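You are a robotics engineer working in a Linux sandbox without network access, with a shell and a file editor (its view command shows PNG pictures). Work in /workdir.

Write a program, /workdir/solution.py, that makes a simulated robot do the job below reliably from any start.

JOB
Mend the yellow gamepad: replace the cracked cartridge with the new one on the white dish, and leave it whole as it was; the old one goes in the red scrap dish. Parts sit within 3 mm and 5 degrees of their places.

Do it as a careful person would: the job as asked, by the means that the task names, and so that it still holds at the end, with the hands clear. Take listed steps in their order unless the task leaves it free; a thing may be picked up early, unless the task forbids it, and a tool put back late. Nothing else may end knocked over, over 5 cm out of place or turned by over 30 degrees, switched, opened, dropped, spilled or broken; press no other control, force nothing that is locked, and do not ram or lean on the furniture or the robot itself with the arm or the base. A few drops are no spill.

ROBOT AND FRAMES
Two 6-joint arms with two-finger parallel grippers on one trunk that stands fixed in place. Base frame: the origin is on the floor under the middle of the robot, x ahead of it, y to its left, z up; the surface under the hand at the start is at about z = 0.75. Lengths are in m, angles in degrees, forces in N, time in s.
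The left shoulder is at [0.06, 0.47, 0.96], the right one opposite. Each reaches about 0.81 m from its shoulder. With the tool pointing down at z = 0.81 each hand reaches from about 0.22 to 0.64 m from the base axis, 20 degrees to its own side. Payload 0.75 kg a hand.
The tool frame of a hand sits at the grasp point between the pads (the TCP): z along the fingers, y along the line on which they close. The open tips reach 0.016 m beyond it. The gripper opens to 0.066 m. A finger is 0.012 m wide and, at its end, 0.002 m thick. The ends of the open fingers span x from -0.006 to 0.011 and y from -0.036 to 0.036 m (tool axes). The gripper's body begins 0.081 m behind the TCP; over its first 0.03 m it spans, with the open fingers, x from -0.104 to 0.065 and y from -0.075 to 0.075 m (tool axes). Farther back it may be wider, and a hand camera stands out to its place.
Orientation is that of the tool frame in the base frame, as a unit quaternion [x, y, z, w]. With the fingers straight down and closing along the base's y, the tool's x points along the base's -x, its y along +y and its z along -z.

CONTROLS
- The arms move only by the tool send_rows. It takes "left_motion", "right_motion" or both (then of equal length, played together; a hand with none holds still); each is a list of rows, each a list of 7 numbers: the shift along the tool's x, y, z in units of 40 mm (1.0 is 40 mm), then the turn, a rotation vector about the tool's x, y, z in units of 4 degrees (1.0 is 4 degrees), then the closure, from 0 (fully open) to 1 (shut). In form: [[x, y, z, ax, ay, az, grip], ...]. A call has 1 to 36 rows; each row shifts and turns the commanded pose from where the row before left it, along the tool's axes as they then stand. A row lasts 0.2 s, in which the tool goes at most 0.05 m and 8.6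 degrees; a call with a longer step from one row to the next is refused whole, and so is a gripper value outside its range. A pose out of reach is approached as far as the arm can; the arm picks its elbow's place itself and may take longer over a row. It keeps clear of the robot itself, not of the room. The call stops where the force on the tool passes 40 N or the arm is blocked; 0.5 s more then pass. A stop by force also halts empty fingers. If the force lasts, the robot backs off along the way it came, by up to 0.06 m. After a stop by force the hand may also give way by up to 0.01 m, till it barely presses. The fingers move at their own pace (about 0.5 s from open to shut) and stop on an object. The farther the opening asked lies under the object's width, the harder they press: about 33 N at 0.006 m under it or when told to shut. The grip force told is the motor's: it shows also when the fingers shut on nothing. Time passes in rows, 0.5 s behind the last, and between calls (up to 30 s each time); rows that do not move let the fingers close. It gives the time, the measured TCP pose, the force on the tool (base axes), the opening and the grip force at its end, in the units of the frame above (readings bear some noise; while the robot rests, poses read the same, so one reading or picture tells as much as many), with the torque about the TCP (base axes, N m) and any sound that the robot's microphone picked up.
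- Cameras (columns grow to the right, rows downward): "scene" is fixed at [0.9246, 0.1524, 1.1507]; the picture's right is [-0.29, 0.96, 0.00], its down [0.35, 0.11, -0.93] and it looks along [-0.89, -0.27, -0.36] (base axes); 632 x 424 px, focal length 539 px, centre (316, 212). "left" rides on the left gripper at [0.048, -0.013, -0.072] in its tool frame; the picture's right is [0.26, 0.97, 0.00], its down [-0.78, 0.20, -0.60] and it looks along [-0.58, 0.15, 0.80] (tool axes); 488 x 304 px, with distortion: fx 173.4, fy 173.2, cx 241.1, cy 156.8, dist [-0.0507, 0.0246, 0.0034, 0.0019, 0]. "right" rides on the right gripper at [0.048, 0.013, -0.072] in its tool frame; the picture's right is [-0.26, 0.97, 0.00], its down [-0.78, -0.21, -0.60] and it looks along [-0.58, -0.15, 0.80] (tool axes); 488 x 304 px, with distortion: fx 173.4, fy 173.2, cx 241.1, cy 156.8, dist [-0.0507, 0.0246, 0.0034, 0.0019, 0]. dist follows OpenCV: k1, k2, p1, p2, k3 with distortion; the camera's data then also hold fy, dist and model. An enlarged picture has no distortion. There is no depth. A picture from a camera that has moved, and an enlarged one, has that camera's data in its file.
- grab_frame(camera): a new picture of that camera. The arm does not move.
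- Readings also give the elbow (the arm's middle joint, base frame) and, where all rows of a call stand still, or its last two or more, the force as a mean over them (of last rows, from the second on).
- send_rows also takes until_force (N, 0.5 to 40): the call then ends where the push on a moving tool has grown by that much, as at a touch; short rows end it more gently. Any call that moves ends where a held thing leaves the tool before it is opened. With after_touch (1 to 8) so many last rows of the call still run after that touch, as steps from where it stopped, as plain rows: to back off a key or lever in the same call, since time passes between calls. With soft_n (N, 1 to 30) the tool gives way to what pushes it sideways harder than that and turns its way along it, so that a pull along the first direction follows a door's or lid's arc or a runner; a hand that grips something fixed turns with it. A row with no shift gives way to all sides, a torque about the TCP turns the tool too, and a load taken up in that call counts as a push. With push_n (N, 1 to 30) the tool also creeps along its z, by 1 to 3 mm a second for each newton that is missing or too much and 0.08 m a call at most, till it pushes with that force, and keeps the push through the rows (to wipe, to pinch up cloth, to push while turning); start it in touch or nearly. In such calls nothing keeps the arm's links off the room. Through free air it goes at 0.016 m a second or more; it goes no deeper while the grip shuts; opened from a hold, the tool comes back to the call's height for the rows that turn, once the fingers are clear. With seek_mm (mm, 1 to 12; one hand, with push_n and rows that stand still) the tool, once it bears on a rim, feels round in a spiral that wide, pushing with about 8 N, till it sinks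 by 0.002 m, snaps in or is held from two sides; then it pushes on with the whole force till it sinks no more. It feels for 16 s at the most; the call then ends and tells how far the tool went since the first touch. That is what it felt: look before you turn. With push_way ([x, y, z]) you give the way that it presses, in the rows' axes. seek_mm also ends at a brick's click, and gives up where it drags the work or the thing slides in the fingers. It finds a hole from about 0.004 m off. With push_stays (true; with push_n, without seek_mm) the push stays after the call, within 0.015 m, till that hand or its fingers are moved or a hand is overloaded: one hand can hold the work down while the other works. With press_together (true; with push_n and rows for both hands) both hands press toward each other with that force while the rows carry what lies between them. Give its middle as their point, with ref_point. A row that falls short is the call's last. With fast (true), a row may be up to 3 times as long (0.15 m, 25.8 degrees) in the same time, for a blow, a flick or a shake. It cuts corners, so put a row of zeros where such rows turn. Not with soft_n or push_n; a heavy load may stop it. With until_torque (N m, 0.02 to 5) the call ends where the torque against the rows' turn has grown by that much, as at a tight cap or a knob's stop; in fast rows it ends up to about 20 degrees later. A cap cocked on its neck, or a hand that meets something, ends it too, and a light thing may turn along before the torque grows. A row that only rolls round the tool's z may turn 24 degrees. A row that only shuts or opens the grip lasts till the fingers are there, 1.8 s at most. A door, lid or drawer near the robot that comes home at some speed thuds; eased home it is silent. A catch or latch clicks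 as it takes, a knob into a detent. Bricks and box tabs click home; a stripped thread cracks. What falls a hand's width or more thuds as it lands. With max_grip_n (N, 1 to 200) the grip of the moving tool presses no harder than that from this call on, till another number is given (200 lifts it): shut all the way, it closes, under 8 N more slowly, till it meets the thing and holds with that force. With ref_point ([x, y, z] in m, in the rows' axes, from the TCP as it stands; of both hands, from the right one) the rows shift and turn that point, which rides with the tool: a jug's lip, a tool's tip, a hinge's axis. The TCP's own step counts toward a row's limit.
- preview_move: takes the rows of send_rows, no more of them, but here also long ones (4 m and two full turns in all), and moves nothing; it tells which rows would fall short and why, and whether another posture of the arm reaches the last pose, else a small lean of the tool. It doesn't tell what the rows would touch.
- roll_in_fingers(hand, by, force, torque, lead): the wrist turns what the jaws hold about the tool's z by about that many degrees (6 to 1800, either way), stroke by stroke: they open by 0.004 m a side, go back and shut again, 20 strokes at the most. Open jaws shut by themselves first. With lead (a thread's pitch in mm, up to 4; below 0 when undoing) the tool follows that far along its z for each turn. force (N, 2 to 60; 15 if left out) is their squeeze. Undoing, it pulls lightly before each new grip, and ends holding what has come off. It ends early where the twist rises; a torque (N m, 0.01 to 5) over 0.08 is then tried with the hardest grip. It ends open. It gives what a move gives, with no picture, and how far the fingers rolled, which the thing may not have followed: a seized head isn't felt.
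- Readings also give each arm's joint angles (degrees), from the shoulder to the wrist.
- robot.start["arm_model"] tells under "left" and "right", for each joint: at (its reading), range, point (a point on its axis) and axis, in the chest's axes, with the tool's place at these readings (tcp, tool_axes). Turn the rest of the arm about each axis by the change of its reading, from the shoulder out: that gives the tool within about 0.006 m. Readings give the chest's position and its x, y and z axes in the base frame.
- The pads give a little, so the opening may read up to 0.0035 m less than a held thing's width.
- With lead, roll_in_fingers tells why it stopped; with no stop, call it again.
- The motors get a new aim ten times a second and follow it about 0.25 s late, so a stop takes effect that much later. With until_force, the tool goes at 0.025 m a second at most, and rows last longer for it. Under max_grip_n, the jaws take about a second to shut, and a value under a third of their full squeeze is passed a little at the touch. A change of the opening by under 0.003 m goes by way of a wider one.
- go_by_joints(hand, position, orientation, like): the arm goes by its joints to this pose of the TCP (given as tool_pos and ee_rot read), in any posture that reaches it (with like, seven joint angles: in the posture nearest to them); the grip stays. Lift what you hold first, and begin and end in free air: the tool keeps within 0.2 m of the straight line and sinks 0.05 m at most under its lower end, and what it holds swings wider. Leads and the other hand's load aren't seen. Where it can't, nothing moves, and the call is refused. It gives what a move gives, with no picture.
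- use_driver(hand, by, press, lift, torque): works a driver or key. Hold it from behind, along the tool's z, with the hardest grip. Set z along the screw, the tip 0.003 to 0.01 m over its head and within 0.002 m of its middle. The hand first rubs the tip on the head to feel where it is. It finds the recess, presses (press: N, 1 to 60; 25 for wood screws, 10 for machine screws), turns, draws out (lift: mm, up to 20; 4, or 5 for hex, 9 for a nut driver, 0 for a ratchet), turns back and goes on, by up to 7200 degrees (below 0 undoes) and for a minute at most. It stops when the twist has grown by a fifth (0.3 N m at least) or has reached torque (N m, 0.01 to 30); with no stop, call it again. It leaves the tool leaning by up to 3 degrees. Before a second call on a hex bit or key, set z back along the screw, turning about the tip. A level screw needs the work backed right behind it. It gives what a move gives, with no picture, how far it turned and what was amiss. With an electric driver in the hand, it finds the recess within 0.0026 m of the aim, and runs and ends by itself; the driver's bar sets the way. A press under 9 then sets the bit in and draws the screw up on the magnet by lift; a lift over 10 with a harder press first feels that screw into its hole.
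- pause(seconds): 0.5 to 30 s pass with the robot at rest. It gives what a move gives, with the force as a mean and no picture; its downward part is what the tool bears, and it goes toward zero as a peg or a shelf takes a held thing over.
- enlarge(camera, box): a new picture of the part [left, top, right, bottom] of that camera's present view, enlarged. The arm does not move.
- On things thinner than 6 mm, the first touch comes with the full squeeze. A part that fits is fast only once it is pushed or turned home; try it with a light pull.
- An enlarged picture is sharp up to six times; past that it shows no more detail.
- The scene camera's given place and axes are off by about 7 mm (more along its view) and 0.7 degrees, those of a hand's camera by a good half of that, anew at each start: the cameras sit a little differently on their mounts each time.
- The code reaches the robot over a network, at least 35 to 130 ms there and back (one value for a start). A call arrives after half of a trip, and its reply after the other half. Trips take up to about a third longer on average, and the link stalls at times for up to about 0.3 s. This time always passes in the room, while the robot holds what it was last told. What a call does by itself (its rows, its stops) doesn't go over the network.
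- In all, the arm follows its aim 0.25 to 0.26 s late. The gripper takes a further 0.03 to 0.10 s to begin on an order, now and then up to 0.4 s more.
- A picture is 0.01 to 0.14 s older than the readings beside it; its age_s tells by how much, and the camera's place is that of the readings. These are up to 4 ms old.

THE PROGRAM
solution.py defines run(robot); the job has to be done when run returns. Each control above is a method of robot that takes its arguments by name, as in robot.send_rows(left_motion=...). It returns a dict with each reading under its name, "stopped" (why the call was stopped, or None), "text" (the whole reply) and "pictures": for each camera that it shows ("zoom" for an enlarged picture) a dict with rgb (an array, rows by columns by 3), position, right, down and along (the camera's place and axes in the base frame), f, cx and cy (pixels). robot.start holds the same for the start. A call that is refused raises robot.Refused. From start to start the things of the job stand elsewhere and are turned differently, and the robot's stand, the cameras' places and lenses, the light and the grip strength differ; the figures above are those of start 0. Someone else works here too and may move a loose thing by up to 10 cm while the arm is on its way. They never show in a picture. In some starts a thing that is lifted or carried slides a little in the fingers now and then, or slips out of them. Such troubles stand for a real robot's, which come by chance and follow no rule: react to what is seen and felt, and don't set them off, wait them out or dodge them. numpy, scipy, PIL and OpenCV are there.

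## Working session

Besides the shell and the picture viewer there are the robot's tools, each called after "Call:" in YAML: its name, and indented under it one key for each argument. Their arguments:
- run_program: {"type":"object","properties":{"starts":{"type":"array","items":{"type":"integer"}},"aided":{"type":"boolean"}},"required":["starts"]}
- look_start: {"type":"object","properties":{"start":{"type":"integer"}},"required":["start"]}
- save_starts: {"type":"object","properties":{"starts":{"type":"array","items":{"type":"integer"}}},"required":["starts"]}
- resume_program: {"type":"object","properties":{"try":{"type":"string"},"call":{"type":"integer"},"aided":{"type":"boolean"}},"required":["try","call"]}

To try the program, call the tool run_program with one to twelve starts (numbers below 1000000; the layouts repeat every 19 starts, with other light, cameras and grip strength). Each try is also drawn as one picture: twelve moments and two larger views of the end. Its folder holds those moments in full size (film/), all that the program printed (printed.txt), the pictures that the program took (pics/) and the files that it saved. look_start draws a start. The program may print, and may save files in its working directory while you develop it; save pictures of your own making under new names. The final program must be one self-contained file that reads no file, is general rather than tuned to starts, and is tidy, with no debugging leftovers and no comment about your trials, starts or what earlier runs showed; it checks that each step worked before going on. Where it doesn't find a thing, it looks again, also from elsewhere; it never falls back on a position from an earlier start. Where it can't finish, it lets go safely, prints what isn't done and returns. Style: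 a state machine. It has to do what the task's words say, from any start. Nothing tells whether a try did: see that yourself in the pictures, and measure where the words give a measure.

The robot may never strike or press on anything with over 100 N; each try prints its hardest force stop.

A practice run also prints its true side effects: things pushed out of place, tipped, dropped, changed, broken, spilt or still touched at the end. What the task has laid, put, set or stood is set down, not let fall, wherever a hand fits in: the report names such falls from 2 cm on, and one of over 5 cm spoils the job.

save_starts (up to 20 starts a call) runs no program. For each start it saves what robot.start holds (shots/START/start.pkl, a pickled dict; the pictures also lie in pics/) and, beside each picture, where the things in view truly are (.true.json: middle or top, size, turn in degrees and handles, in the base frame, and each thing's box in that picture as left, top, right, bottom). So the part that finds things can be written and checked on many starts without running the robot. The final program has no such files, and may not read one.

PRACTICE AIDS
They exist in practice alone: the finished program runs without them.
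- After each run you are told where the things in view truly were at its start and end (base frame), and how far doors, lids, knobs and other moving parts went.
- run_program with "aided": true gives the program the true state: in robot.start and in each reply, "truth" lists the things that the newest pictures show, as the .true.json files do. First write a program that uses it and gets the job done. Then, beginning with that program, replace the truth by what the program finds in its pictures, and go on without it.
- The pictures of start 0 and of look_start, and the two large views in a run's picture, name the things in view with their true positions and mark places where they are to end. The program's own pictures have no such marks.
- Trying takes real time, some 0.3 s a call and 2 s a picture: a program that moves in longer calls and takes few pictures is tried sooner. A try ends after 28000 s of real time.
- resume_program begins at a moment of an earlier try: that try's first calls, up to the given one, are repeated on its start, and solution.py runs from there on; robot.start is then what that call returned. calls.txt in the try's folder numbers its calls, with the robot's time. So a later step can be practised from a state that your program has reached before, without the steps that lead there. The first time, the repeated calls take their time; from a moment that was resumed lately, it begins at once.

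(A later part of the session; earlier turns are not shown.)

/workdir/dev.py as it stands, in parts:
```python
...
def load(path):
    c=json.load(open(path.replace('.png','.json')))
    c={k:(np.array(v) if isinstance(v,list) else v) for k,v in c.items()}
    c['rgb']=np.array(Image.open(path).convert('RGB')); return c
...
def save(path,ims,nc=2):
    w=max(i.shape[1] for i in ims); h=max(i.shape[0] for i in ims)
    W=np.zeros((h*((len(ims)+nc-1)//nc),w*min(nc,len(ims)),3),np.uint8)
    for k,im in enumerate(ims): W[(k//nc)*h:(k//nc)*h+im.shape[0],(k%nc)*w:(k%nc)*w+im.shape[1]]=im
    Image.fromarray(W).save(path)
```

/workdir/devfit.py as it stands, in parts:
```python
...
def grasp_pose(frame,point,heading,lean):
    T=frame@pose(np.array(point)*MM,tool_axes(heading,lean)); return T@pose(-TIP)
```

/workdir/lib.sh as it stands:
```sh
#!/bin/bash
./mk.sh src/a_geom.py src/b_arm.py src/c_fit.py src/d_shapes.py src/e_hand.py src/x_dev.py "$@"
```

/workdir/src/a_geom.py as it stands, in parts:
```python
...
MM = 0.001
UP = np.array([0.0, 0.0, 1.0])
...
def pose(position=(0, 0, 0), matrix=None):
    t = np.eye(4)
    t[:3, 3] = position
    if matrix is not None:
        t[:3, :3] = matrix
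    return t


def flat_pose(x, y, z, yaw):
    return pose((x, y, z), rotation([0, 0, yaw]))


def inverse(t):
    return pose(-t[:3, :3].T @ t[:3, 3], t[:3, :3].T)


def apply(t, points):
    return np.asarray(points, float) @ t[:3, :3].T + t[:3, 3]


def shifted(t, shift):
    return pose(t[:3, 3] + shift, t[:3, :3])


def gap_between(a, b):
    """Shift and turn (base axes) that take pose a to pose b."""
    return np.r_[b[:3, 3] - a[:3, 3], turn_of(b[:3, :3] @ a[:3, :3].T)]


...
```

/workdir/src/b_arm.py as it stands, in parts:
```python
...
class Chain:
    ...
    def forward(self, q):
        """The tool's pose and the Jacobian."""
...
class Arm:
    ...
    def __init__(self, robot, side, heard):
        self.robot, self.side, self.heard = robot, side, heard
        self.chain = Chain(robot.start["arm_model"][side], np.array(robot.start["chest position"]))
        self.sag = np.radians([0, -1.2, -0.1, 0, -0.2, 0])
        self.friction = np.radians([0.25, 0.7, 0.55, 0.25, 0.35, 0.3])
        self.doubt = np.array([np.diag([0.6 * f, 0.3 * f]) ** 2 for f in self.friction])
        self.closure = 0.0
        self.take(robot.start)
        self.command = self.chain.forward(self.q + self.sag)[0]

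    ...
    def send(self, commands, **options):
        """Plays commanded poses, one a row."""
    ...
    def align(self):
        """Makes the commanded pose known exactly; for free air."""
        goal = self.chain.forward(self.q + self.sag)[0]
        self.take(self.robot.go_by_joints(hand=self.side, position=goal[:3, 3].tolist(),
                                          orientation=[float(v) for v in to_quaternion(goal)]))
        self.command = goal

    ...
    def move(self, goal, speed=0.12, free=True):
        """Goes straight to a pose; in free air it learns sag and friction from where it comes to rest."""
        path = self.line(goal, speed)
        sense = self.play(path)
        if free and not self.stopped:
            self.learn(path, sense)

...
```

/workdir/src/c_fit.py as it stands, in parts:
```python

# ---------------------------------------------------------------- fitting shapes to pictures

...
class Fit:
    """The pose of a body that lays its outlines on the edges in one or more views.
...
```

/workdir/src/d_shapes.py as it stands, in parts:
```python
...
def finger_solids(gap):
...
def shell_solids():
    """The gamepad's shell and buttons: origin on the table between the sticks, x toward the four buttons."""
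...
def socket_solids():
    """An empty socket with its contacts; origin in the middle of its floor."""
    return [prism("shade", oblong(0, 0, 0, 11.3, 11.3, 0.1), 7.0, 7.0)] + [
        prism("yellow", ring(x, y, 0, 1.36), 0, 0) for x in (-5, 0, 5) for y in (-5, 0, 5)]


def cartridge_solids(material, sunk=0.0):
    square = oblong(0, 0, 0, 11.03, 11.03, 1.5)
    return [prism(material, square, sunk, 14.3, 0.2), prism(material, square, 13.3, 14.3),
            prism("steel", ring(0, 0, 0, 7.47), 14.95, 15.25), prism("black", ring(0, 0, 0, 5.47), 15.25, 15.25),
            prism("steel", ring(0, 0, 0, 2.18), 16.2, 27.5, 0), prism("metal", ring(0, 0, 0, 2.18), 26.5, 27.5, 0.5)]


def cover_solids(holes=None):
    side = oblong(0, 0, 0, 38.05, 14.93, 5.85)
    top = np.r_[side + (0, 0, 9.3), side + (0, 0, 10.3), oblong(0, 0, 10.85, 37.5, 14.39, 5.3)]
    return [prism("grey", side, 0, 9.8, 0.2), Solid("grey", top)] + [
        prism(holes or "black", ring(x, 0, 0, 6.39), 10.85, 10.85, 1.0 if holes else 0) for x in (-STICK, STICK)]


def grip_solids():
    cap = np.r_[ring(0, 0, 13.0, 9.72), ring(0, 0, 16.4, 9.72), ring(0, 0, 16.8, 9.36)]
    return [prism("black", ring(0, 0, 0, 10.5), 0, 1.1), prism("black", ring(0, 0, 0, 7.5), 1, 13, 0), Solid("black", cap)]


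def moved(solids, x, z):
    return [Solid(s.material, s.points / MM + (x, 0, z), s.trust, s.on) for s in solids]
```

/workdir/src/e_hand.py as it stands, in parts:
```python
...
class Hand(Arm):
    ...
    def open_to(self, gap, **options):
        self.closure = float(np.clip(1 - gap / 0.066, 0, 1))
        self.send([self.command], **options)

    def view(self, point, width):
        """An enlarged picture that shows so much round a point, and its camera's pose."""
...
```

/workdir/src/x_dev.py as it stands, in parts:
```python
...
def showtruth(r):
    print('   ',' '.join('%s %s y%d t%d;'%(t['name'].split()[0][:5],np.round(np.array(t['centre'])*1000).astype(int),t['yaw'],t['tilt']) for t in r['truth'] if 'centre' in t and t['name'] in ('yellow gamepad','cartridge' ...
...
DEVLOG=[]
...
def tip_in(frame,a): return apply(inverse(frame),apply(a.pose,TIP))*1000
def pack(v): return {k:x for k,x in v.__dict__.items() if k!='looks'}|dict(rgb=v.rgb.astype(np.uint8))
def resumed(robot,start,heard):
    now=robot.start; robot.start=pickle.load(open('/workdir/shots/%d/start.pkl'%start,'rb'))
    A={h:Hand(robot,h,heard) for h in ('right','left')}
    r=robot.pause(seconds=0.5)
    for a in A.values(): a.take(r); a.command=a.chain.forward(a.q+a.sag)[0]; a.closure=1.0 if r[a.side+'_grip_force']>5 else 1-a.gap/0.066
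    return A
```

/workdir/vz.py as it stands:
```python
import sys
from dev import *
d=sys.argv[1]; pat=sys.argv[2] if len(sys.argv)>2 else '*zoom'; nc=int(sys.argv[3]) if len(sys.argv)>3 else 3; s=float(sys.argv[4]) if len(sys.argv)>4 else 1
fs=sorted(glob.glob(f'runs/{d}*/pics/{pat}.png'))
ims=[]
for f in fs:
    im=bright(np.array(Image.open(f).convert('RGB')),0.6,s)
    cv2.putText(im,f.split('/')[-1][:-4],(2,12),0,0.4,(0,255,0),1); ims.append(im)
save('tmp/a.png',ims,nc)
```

```bash
cd /workdir && tail -3 runs/025_start3/calls.txt && cat > tmp/e7.py <<'E'
def run(robot):
    heard=[]; shots=[]
    try: body(robot,heard,shots)
    finally: pickle.dump((shots,DEVLOG),open('log.pkl','wb'))
def body(robot,heard,shots):
    A=resumed(robot,3,heard); a,b=A['right'],A['left']
    old=pickle.load(open('/workdir/runs/025_start3/log.pkl','rb'))[0][-1]; a.mount=inverse(old['tool'])@old['cam']; st=dict(pad=old['pad'])
    a.sag=np.radians([0,-0.82,-0.27,0.1,-0.13,0]); a.friction=np.radians([0.15,0.69,0.43,0.19,0.25,0.23]); a.align()
    lean=np.radians(20); H=np.pi; U=np.array([1e3,1e3,1e3,57,57,57])
    def shot(tag,point,width):
        v,c=a.view(point,width); shots.append(dict(tag=tag,view=pack(v),cam=c,tool=c@inverse(a.mount),gap=a.gap,pad=st['pad'])); return v,c
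    def fingers(c): return (finger_solids(a.gap),c@inverse(a.mount))
    def rest(): a.send([a.chain.forward(a.q+a.sag)[0]])
    teal=cartridge_solids('teal'); st['held']=inverse(grasp_pose(np.eye(4),(0,0,10.5),0,lean)); st['S']=teal
    def inhand(piv,tag='held',w=0.06):
        v,c=shot(tag,apply(a.pose@st['held'],piv),w); tool=c@inverse(a.mount)
        f=Fit([(v,a.mount,st['S'],[(sum(parts.values(),[]),inverse(tool)@st['pad'])],[(finger_solids(a.gap),np.eye(4))])],st['held'],[.003,.0003,.003,.005,.03,.005],reach=0.004,pivot=piv)
        print('   inhand',round(f.share,2),gap_between(st['held']@pose(piv),f.pose@pose(piv))*U); st['held']=f.pose
    parts=dict(shell=shell_solids(),s=moved(socket_solids(),22,19.5),c1=moved(cartridge_solids('teal',7),-22,19.5))
    def look(reach=0.005,tag='look'):
        pad=st['pad']; v,c=shot(tag,apply(pad,(0.0,0.006,0.03)),0.17); tool=c@inverse(a.mount)
        f=Fit([(v,c,sum(parts.values(),[]),[],([(st['S'],tool@st['held'])] if st['S'] else [])+[fingers(c)])],pad,[.01]*3+[.03]*3,reach=reach,pivot=(0,0,.026)); st['pad']=shots[-1]['pad']=f.pose
        if f.share<0.7: print('  look',round(f.share,2),gap_between(pad@pose(f.pivot),f.pose@pose(f.pivot))*U)
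    def goal(x,y,z): return st['pad']@flat_pose(x*MM,y*MM,z*MM,H)@inverse(st['held'])
    def where(x,z): return gap_between(flat_pose(x*MM,0,z*MM,H),inverse(st['pad'])@a.pose@st['held'])*U
    def release(w):
        rest(); a.open_to(w*MM); st['S']=None; a.move(shifted(a.pose,UP*0.04),0.05,free=False); print('released',heard); heard.clear(); showtruth(robot.grab_frame(camera='scene'))
    inhand((0,0,.014)); look()
    for z in (29,23,18): a.move(goal(22,0,z),0.02,free=False); print(z,where(22,19.5),a.force)
    release(32); parts.pop('s'); parts['c2']=moved(cartridge_solids('teal',7),22,19.5)
    def pick(T,S,z,w,piv,vw):
        a.move(shifted(a.pose,UP*0.02),0.1); a.open_to((w+12)*MM)
        for h,rc in ((z+55,0.015),(z+25,0.005)):
            a.move(grasp_pose(T,(0,0,h),0,lean),0.12)
            v,c=shot('pick',apply(T,piv),vw)
            for r in (rc,0.002): f=Fit([(v,c,S,[],[fingers(c)])],T,[.01]*3+[.02,.02,.1 if w>25 else 0.001],reach=r,pivot=piv); T=f.pose
            print('pick',round(f.share,2),tip_in(T,a))
        for k in range(6):
            a.move(grasp_pose(T,(0,0,z),0,lean),0.05); e=tip_in(T,a)-(0,0,z)
            if np.abs(e).max()<1: break
        a.open_to(0); st['held']=inverse(grasp_pose(np.eye(4),(0,0,z),0,lean)); st['S']=S
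        a.move(shifted(a.pose,UP*0.06),0.06); inhand(piv,w=vw)
    def put(x,z,rim,offs,piv,vw):
        a.move(goal(x,0,rim+15),0.1); look(0.01); look(); inhand(piv,w=vw)
        for off in offs:
            a.move(goal(x+off[0],off[1],rim+4),0.04); look(); a.move(goal(x+off[0],off[1],rim+4),0.04); e0=where(x,z)
            a.move(goal(x+off[0],off[1],z+3),0.015,free=False); e1=where(x,z); F=a.force; look(); e2=where(x,z)
            print('OFF',off,e0[:3],'down',e1[:3],F,heard,'seen',e2)
            if off!=(0,0) and not heard: a.move(shifted(a.pose,st['pad'][:3,2]*(rim+4-z-e2[2])*MM),0.02,free=False); look(0.008)
            else: break
        for d in (0,3,6,9,12,15,18):
            if 'snap' in heard: break
            a.move(goal(x,0,z-d),0.015,free=False); print('  press',d,where(x,z),a.force,heard)
        look(); inhand(piv,w=vw); print('  now',where(x,z)); heard.clear()
    frame=st['pad']@inverse(flat_pose(0.336,-0.187,0.75,np.radians(-91)))
    pick(frame@flat_pose(0.325,-0.352,0.75,np.radians(87)),cover_solids('black'),5,30,(0,0,.01),0.12)
    put(0,26.5,47.5,[(2,0),(0,2),(-2.5,0),(0,-2.5),(0,0)],(0,0,.01),0.12); release(40); parts['cover']=moved(cover_solids(),0,26.5); parts.pop('c1'); parts.pop('c2')
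    for x,p in ((22,(0.298,-0.289)),(-22,(0.354,-0.291))):
        pick(frame@flat_pose(*p,0.75,np.radians(87)),grip_solids(),11,21,(0,0,.01),0.07)
        put(x,37.5,47.5,[(1.5,0),(0,2),(0,0)] if x>0 else [(-2.5,0),(0,-3),(0,0)],(0,0,.01),0.07); release(32); parts['g%d'%x]=moved(grip_solids(),x,37.5)
    a.move(shifted(a.pose,UP*0.05),0.1); look()
E
./lib.sh tmp/e7.py
```

```text
296 324.1 s enlarge
297 326.2 s send_rows
298 326.4 s enlarge
671 solution.py
```

Call:
resume_program:
  try: "025_start3"
  call: 298
  aided: true

```text
start 3: the program ran to its end; ended at 499 s after 151 calls; force stops 0; side effects: none; picture: runs/026_start3/film.png
truly, at the start (base frame, m): yellow gamepad middle [0.328, -0.185, 0.765], turned -92.0 degrees; cartridge middle [0.44, -0.024, 0.764], turned -166.0 degrees; stick cover middle [0.333, -0.185, 0.781], turned -92.0 degrees; thumb grip middle [0.334, -0.163, 0.796], turned -92.0 degrees; thumb grip middle [0.333, -0.207, 0.796], turned -92.0 degrees; red scrap dish top [0.323, -0.026, 0.754], turned -81.0 degrees; red scrap dish middle [0.323, -0.026, 0.758], turned -81.0 degrees; white dish middle [0.448, -0.188, 0.754], turned -90.0 degrees; iron's power key middle [0.578, -0.334, 0.772], slid to -0.0 (shut 0.0, open 0.002); service card middle [0.519, -0.225, 0.79], turned -90.0 degrees; cordless soldering iron middle [0.578, -0.333, 0.762], turned -90.0 degrees; soldering tray middle [0.615, -0.34, 0.757], turned -90.0 degrees; kitchen scale middle [0.66, -0.08, 0.759], turned -90.0 degrees; green circuit board middle [0.642, -0.39, 0.756], turned -90.0 degrees
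truly, at the end (base frame, m): yellow gamepad middle [0.336, -0.182, 0.765], turned -90.0 degrees; stick cover middle [0.341, -0.182, 0.781], turned -91.0 degrees; thumb grip middle [0.341, -0.204, 0.796], turned -90.0 degrees; thumb grip middle [0.341, -0.16, 0.796], turned -90.0 degrees; cracked cartridge middle [0.394, -0.298, 0.764], turned -92.0 degrees; red scrap dish top [0.323, -0.026, 0.754], turned -81.0 degrees; white dish middle [0.448, -0.188, 0.754], turned -90.0 degrees; red scrap dish middle [0.323, -0.026, 0.758], turned -81.0 degrees; service card middle [0.519, -0.225, 0.79], turned -90.0 degrees; kitchen scale tare button middle [0.574, -0.135, 0.769], slid to -0.0 (shut 0.0, open 0.002); cordless soldering iron middle [0.578, -0.333, 0.762], turned -90.0 degrees; iron's power key middle [0.578, -0.334, 0.772], slid to -0.0 (shut 0.0, open 0.002); soldering tray middle [0.615, -0.34, 0.757], turned -90.0 degrees; kitchen scale middle [0.66, -0.08, 0.759], turned -90.0 degrees; green circuit board middle [0.642, -0.39, 0.756], turned -90.0 degrees; solder reel middle [0.729, -0.278, 0.762], turned -130.0 degrees
truly, parts that move: iron's power key slides from 0 (shut) to 2 (open) mm: -0 at the start, -0 to -0 on the way, -0 at the end; kitchen scale tare button slides from 0 (shut) to 2 (open) mm: -0 at the start, -0 to -0 on the way, -0 at the end
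.76  0.23  0.24  0.1 ]
  press 0 [-0.89  0.8   0.44  0.1   0.13 -0.19] [-0.1  0.2 -0.2] []
  press 3 [-1.23  1.21 -0.62  0.33  0.29 -0.07] [-1.5 -2.2  2.6] ['snap']
   inhand 0.72 [ 0.04 -0.05 -0.19 -0.09 -1.    0.17]
  now [-0.1   0.14 -0.54  0.34 -0.47 -0.43]
released []
    yello [ 332 -186  765] y-91 t0; cartr [ 338 -165  783] y-91 t0; cartr [ 337 -208  783] y179 t0; stick [ 337 -186  781] y-91 t0; thumb [ 298 -289  758] y-92 t0; thumb [ 354 -291  758] y-91 t0; crack [ 394 -298  764] y-92 t0;
pick 1.0 [ 1.61  2.98 63.23]
pick 0.98 [ 1.01 -1.16 36.86]
   inhand 1.0 [-0.31 -0.06  0.45  0.   -0.2   0.  ]
   inhand 0.93 [ 0.06  0.01 -0.08  0.05  0.03  0.02]
OFF (1.5, 0) [ 1.01  0.81 14.34] down [ 1.34 -0.38  2.23] [ 0.6  0.3 -1. ] [] seen [ 1.08 -0.17  2.62 -0.25 -0.19 -0.21]
OFF (0, 2) [-0.74  1.63 14.  ] down [-2.58  2.81  7.55] [-1.8 -2.1  6.5] [] seen [-1.93  1.55  7.79  0.11  0.4  -0.26]
OFF (0, 0) [-0.21  1.03 13.34] down [-0.12  0.54  2.37] [ 0.2  0.5 -1.7] [] seen [-0.44  0.98  2.23  0.08 -0.15 -0.07]
  press 0 [0.18 0.47 0.24 0.27 0.18 0.08] [-1.6 -1.   0.7] []
  press 3 [-0.69  1.45 -1.32  0.32  0.29 -0.07] [-0.4 -0.4  2.8] ['snap']
   inhand 0.84 [ 0.01  0.02 -0.42  0.03 -1.53  0.01]
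  now [ 0.31  0.18 -0.41  0.16 -1.49 -0.43]
released []
    yello [ 334 -184  765] y-90 t0; cartr [ 339 -162  783] y-90 t0; cartr [ 339 -206  783] y-180 t0; stick [ 340 -184  781] y-90 t0; thumb [ 340 -206  796] y-90 t0; thumb [ 354 -291  758] y-91 t0; crack [ 394 -298  764] y-92 t0;
pick 0.99 [-0.95  3.37 63.79]
pick 1.0 [ 1.49 -1.74 37.21]
   inhand 1.0 [-1.88 -0.06 -0.61  0.   -0.44 -0.  ]
   inhand 0.94 [ 0.08 -0.   -0.2   0.04  0.03  0.02]
OFF (-2.5, 0) [-3.34  0.52 13.52] down [-4.44  2.07  8.99] [-0.9 -2.4 10.3] [] seen [-4.06  1.65  9.35  0.39  0.78 -0.12]
OFF (0, -3) [ 0.41 -2.45 13.78] down [-2.42 -0.93  8.92] [-2.1 -2.9  8.8] [] seen [-2.28 -1.64  9.09  0.33  0.6   0.  ]
OFF (0, 0) [-0.29  0.1  14.41] down [0.24 0.17 3.11] [-1.6 -1.4  0.3] [] seen [-0.06  0.04  3.37 -0.12  0.06  0.19]
  press 0 [-0.4  -0.22  0.78 -0.2   0.21 -0.09] [-0.5  0.   1.7] []
  press 3 [-1.13  0.55 -0.32  0.27  0.26 -0.1 ] [-3.1 -1.2  3.6] ['snap']
   inhand 0.87 [ 0.1   0.05 -0.21  0.01 -0.22  0.  ]
  now [-0.32  0.03 -0.18  0.22 -0.01 -0.  ]
released []
    yello [ 336 -182  765] y-90 t0; cartr [ 342 -159  783] y-90 t0; cartr [ 341 -204  783] y180 t0; stick [ 341 -182  781] y-91 t0; thumb [ 341 -204  796] y-90 t0; thumb [ 341 -160  796] y-90 t0; crack [ 394 -298  764] y-92 t0;
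```

```bash
cd /workdir && head -30 runs/026_start3/printed.txt; python vz.py 026 '*zoom' 7 0.5
```

```text
   inhand 0.99 [ 0.42 -0.03 -0.04 -0.06 -0.32  0.12]
29 [ 0.78  0.14  9.48 -0.06 -0.1  -0.2 ] [-1.4 -1.1  0.1]
23 [-0.29  0.27  3.47  0.11  0.03 -0.17] [ 1.1 -0.3 -1.3]
18 [-0.83  0.66  0.7   0.12  0.23 -0.18] [ 0.9 -0.6 -0.3]
released []
    yello [ 330 -186  765] y-91 t0; cartr [ 335 -165  783] y-91 t0; cartr [ 335 -209  783] y179 t0; stick [ 325 -352  755] y-93 t0; thumb [ 298 -289  758] y-92 t0; thumb [ 354 -291  758] y-91 t0; crack [ 394 -298  764] y-92 t0;
pick 1.0 [ 2.    3.35 58.75]
pick 0.98 [-0.22 -0.99 30.17]
   inhand 0.61 [ 0.7  -0.11 -0.52 -0.01  0.19 -0.01]
   inhand 0.81 [ 0.1  -0.02  0.11  0.03 -0.47 -0.12]
OFF (2, 0) [ 0.47  0.12 25.17] down [ 2.61 -0.24  2.87] [-1.  -0.3  0. ] [] seen [1.08 0.04 3.17 0.16 0.03 0.19]
OFF (0, 2) [-0.06  1.67 23.73] down [0.52 0.3  1.33] [-1.4  0.  -0.8] [] seen [-0.   -0.16  1.46 -0.37 -0.19  0.11]
OFF (-2.5, 0) [-2.96  0.95 24.72] down [-3.59  0.78  5.1 ] [ 0.  -0.2  6.1] [] seen [-4.2   0.84  5.43  0.11  0.14 -0.32]
OFF (0, -2.5) [-0.3  -2.56 25.21] down [ 0.15 -1.94  3.06] [-0.9 -0.3 -0.6] [] seen [-0.16 -1.62  3.1   0.34  0.1   0.15]
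OFF (0, 0) [-1.11  0.81 24.58] down [ 0.31 -0.8   2.7 ] [-1.3  0.6 -0.6] [] seen [-0.4  -0.34  2.76  0.23  0.24  0.1 ]
  press 0 [-0.89  0.8   0.44  0.1   0.13 -0.19] [-0.1  0.2 -0.2] []
  press 3 [-1.23  1.21 -0.62  0.33  0.29 -0.07] [-1.5 -2.2  2.6] ['snap']
   inhand 0.72 [ 0.04 -0.05 -0.19 -0.09 -1.    0.17]
  now [-0.1   0.14 -0.54  0.34 -0.47 -0.43]
released []
    yello [ 332 -186  765] y-91 t0; cartr [ 338 -165  783] y-91 t0; cartr [ 337 -208  783] y179 t0; stick [ 337 -186  781] y-91 t0; thumb [ 298 -289  758] y-92 t0; thumb [ 354 -291  758] y-91 t0; crack [ 394 -298  764] y-92 t0;
pick 1.0 [ 1.61  2.98 63.23]
pick 0.98 [ 1.01 -1.16 36.86]
   inhand 1.0 [-0.31 -0.06  0.45  0.   -0.2   0.  ]
   inhand 0.93 [ 0.06  0.01 -0.08  0.05  0.03  0.02]
OFF (1.5, 0) [ 1.01  0.81 14.34] down [ 1.34 -0.38  2.23] [ 0.6  0.3 -1. ] [] seen [ 1.08 -0.17  2.62 -0.25 -0.19 -0.21]
OFF (0, 2) [-0.74  1.63 14.  ] down [-2.58  2.81  7.55] [-1.8 -2.1  6.5] [] seen [-1.93  1.55  7.79  0.11  0.4  -0.26]
OFF (0, 0) [-0.21  1.03 13.34] down [-0.12  0.54  2.37] [ 0.2  0.5 -1.7] [] seen [-0.44  0.98  2.23  0.08 -0.15 -0.07]
  press 0 [0.18 0.47 0.24 0.27 0.18 0.08] [-1.6 -1.   0.7] []
  press 3 [-0.69  1.45 -1.32  0.32  0.29 -0.07] [-0.4 -0.4  2.8] ['snap']
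```

View /workdir/tmp/a.png

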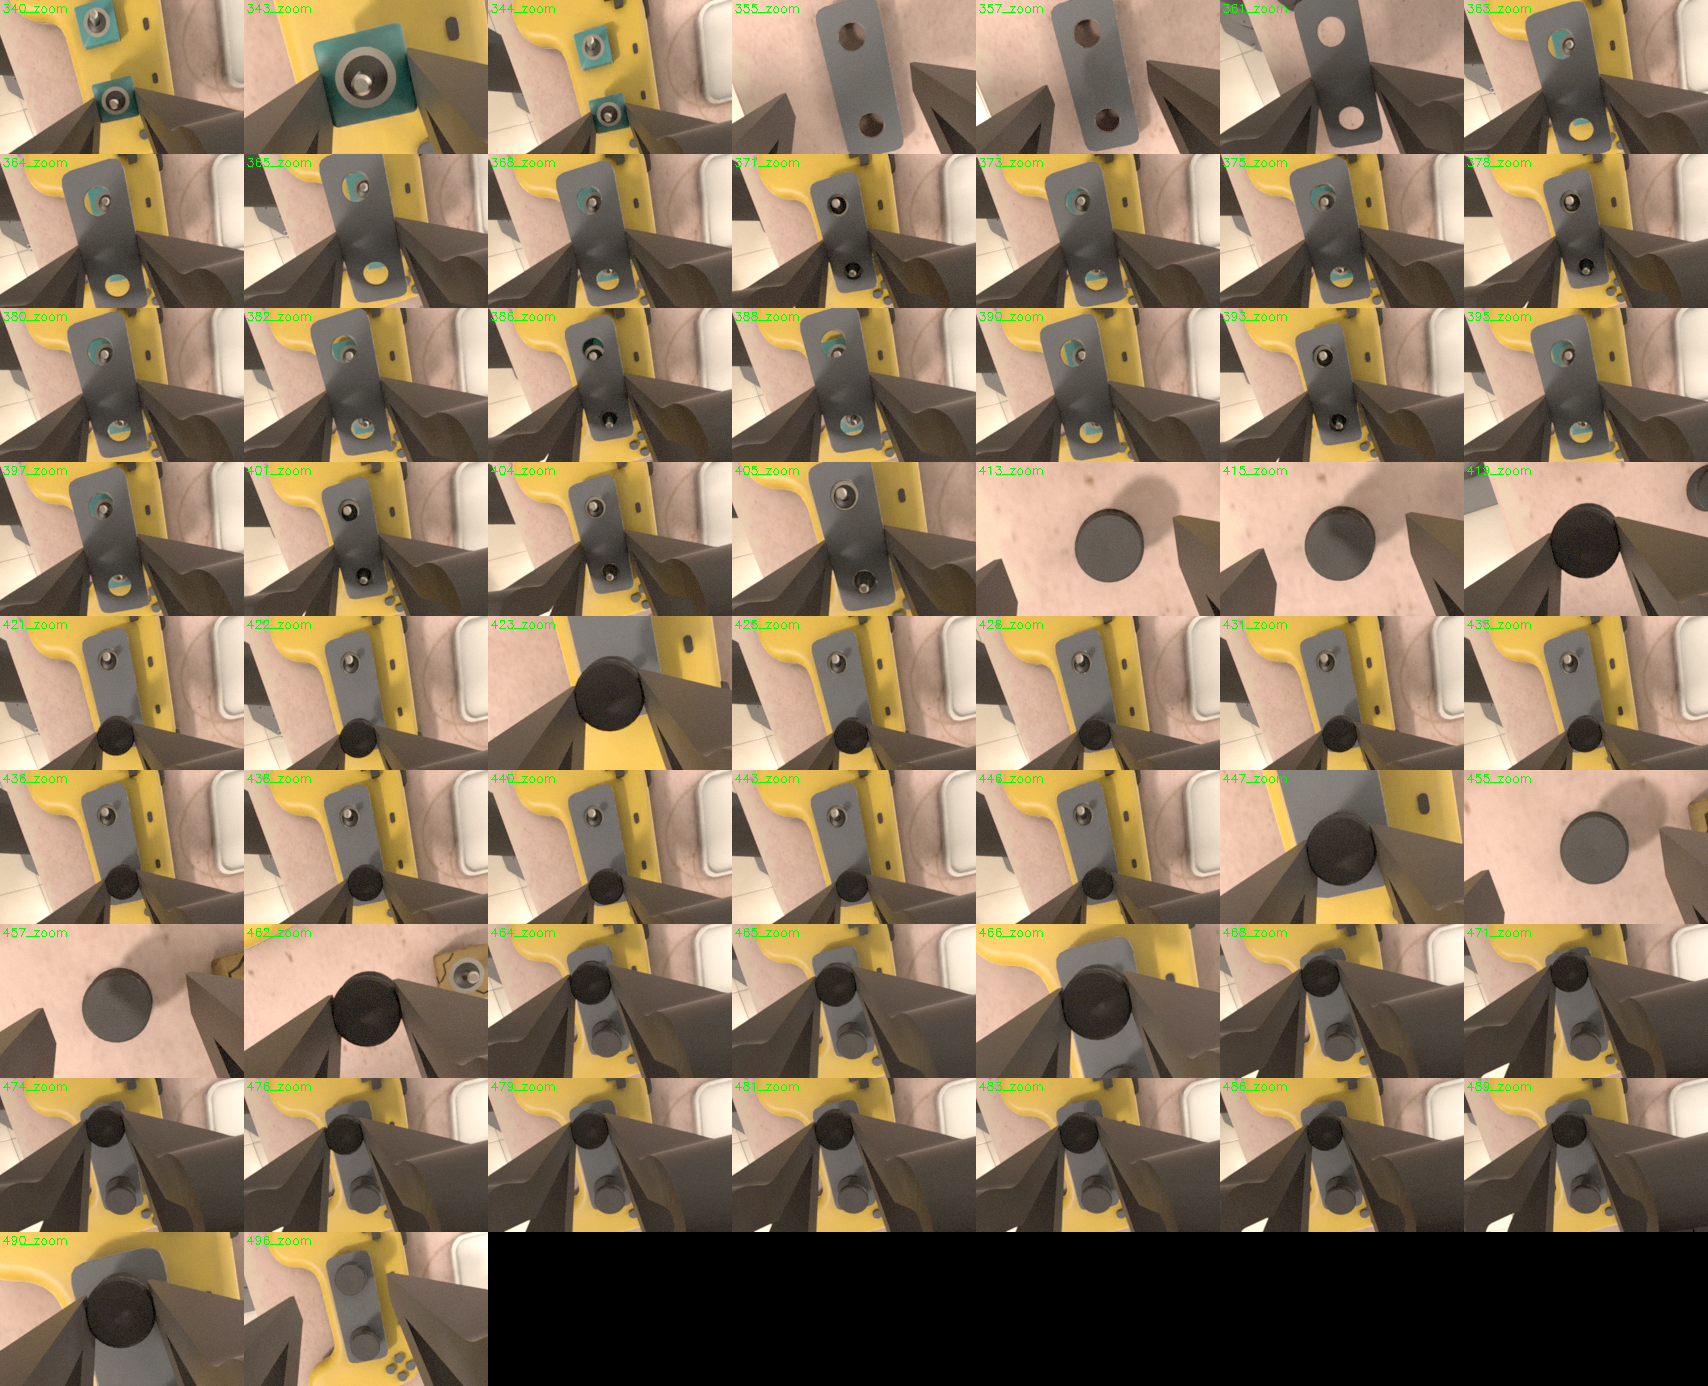

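```bash
cd /workdir && ls shots/4 shots/4/pics && python - <<'E'
from dev import *
s=pickle.load(open('shots/4/start.pkl','rb'))
for h in ('left','right'): print(h,s['arm_model'][h]['range'])
ims=[]
for k in (0,4,7,12,14,18):
    s=pickle.load(open('shots/%d/start.pkl'%k,'rb'))
    for c in ('left','right','scene'):
        im=np.array(s['pictures'][c]['rgb']); im=cv2.resize(im,(int(im.shape[1]*304/im.shape[0]),304)); cv2.putText(im,str(k),(2,14),0,0.5,(0,255,0),1); ims.append(im)
save('tmp/a.png',ims,3)
E
```

```text
shots/4:
pics
start.pkl

shots/4/pics:
000_left.json
000_left.png
000_left.true.json
000_right.json
000_right.png
000_right.true.json
000_scene.json
000_scene.png
000_scene.true.json
left [[-175.0, 175.0], [-104.0, 70.0], [0.0, 0.0], [2.0, 178.0], [-175.0, 175.0], [-105.0, 126.0], [-175.0, 175.0]]
right [[-175.0, 175.0], [-104.0, 70.0], [0.0, 0.0], [2.0, 178.0], [-175.0, 175.0], [-105.0, 126.0], [-175.0, 175.0]]
```

View /workdir/tmp/a.png

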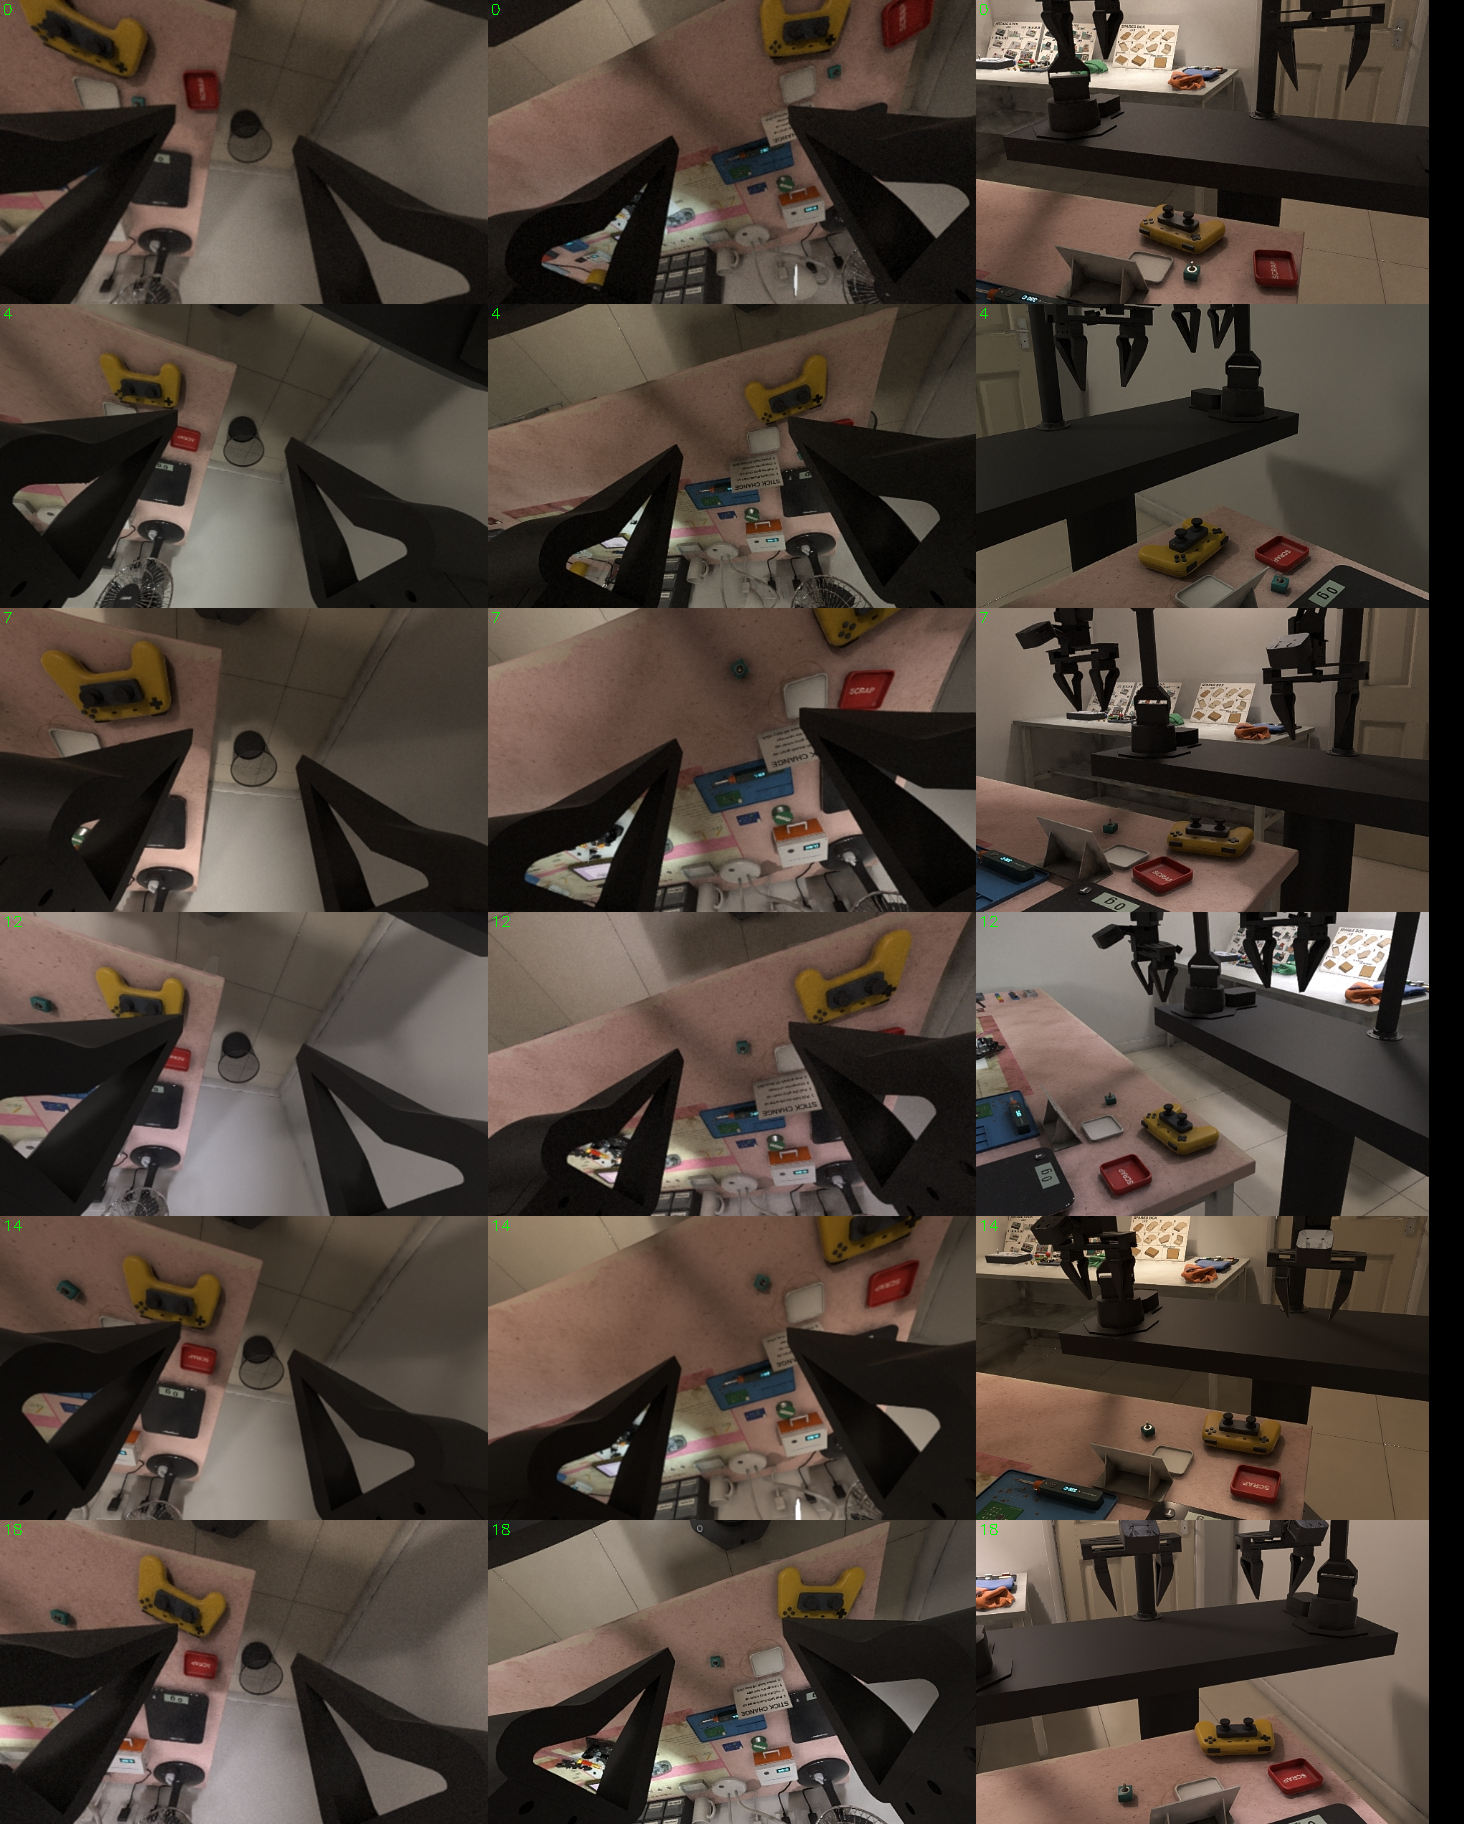

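```bash
cd /workdir && python - <<'E'
from dev import *
for k in range(19):
    s=pickle.load(open('shots/%d/start.pkl'%k,'rb'))
    T={}
    for c in ('left','right','scene'):
        j=json.load(open('shots/%d/pics/000_%s.true.json'%(k,c)))
        for t in (j if isinstance(j,list) else j['things']):
            if 'centre' in t: T.setdefault(t['name'],t)
    def f(n):
        if n not in T: return '%s ?'%n[:4]
        p=np.array(T[n]['centre'][:2]); return '%s (%.2f,%5.2f) %4d R%.2f L%.2f'%(n[:4],*p,T[n]['yaw'],np.linalg.norm(p-(0.06,-0.47)),np.linalg.norm(p-(0.06,0.47)))
    print('%2d'%k,' | '.join(f(n) for n in ('stick cover','cartridge','red scrap dish')),'| white',np.round(T['white dish']['centre'][:2],2),T['white dish']['yaw'],np.array(s['chest position']),np.array(s['arm_model']['right']['point'][1]))
E
```

```text
 0 stic (0.34,-0.07) -104 R0.49 L0.61 | cart (0.44,-0.01)   92 R0.60 L0.62 | red  (0.39, 0.11) -167 R0.67 L0.49 | white [ 0.45 -0.09] -90.0 [-0.    0.    0.96] [ 0.06 -0.47  0.  ]
 1 stic (0.40, 0.11)  -75 R0.67 L0.50 | cart (0.37,-0.03)  -79 R0.53 L0.59 | red  (0.52, 0.12)  -90 R0.75 L0.57 | white [ 0.5  -0.04] -90.0 [0.   0.   0.96] [ 0.06 -0.47  0.  ]
 2 stic (0.28, 0.02)  -99 R0.54 L0.50 | cart (0.33,-0.10)  -32 R0.45 L0.63 | red  (0.40, 0.08)  -18 R0.65 L0.52 | white [ 0.4  -0.04] -90.0 [-0.    0.    0.96] [ 0.06 -0.47  0.  ]
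 3 stic (0.33,-0.18)  -92 R0.39 L0.71 | cart (0.44,-0.02) -166 R0.59 L0.62 | red  (0.32,-0.03)  -81 R0.52 L0.56 | white [ 0.45 -0.19] -90.0 [-0.    0.    0.96] [ 0.06 -0.47  0.  ]
 4 stic (0.40,-0.08)  -81 R0.52 L0.64 | cart (0.56,-0.05)  -70 R0.65 L0.72 | red  (0.52, 0.02)  -90 R0.67 L0.64 | white [ 0.5  -0.14] -90.0 [ 0.   -0.    0.96] [ 0.06 -0.47  0.  ]
 5 stic (0.34, 0.04) -103 R0.59 L0.51 | cart (0.48,-0.01)  128 R0.62 L0.64 | red  (0.47, 0.07)  -90 R0.68 L0.57 | white [ 0.45 -0.09] -90.0 [0.   0.   0.96] [ 0.06 -0.47  0.  ]
 6 stic (0.34,-0.17) -100 R0.41 L0.70 | cart (0.34, 0.02)  151 R0.56 L0.53 | red  (0.43,-0.02)   15 R0.58 L0.62 | white [ 0.45 -0.14] -90.0 [-0.    0.    0.96] [ 0.06 -0.47  0.  ]
 7 stic (0.38,-0.09)  -74 R0.50 L0.65 | cart (0.42,-0.29)   18 R0.40 L0.84 | red  (0.52,-0.09)   75 R0.59 L0.72 | white [ 0.5  -0.19] -90.0 [-0.    0.    0.96] [ 0.06 -0.47  0.  ]
 8 stic (0.34, 0.16)  -80 R0.69 L0.42 | cart (0.46, 0.14) -161 R0.73 L0.51 | red  (0.31, 0.01)  -79 R0.54 L0.52 | white [0.45 0.01] -90.0 [-0.   -0.    0.96] [ 0.06 -0.47  0.  ]
 9 stic (0.40,-0.09)  -98 R0.51 L0.66 | cart (0.37, 0.04)  -92 R0.59 L0.53 | red  (0.52,-0.00) -149 R0.65 L0.66 | white [ 0.5  -0.14] -90.0 [-0.    0.    0.96] [ 0.06 -0.47  0.  ]
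10 stic (0.34,-0.18)  -98 R0.40 L0.71 | cart (0.44,-0.08) -102 R0.54 L0.67 | red  (0.37,-0.01)  -15 R0.56 L0.57 | white [ 0.45 -0.19] -90.0 [-0.   -0.    0.96] [ 0.06 -0.47  0.  ]
11 stic (0.39, 0.04)  -82 R0.60 L0.54 | cart (0.54,-0.01) -177 R0.66 L0.68 | red  (0.52, 0.07)  -90 R0.71 L0.60 | white [ 0.5  -0.09] -90.0 [0.   0.   0.96] [ 0.06 -0.47  0.  ]
12 stic (0.43, 0.00)  -83 R0.60 L0.60 | cart (0.49,-0.19)   -8 R0.52 L0.79 | red  (0.56, 0.07)  -90 R0.74 L0.64 | white [ 0.55 -0.09] -90.0 [-0.    0.    0.96] [ 0.06 -0.47  0.  ]
13 stic (0.33,-0.07)  -87 R0.48 L0.60 | cart (0.41,-0.10)  -95 R0.51 L0.67 | red  (0.47,-0.03)  -90 R0.60 L0.64 | white [ 0.45 -0.19] -90.0 [-0.   -0.    0.96] [ 0.06 -0.47  0.  ]
14 stic (0.40,-0.03)  -89 R0.55 L0.61 | cart (0.43,-0.21)  143 R0.45 L0.78 | red  (0.52, 0.02)  -90 R0.67 L0.64 | white [ 0.5  -0.14] -90.0 [-0.   -0.    0.96] [ 0.06 -0.47  0.  ]
15 stic (0.28, 0.03) -113 R0.55 L0.49 | cart (0.45, 0.04)   55 R0.64 L0.58 | red  (0.41, 0.12)  -90 R0.69 L0.50 | white [ 0.4  -0.04] -90.0 [-0.   -0.    0.96] [ 0.06 -0.47  0.  ]
16 stic (0.33,-0.14)  -95 R0.42 L0.67 | cart (0.47,-0.06) -163 R0.58 L0.67 | red  (0.36, 0.03) -105 R0.58 L0.53 | white [ 0.45 -0.14] -90.0 [-0.   -0.    0.96] [ 0.06 -0.47  0.  ]
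17 stic (0.34,-0.06)  -95 R0.50 L0.60 | cart (0.33,-0.18)  116 R0.40 L0.70 | red  (0.45,-0.05) -153 R0.57 L0.65 | white [ 0.45 -0.19] -90.0 [ 0.   -0.    0.96] [ 0.06 -0.47  0.  ]
18 stic (0.39, 0.02) -107 R0.59 L0.55 | cart (0.46,-0.20)   77 R0.48 L0.78 | red  (0.52, 0.07)  -90 R0.71 L0.60 | white [ 0.5  -0.09] -90.0 [ 0.   -0.    0.96] [ 0.06 -0.47  0.  ]
```

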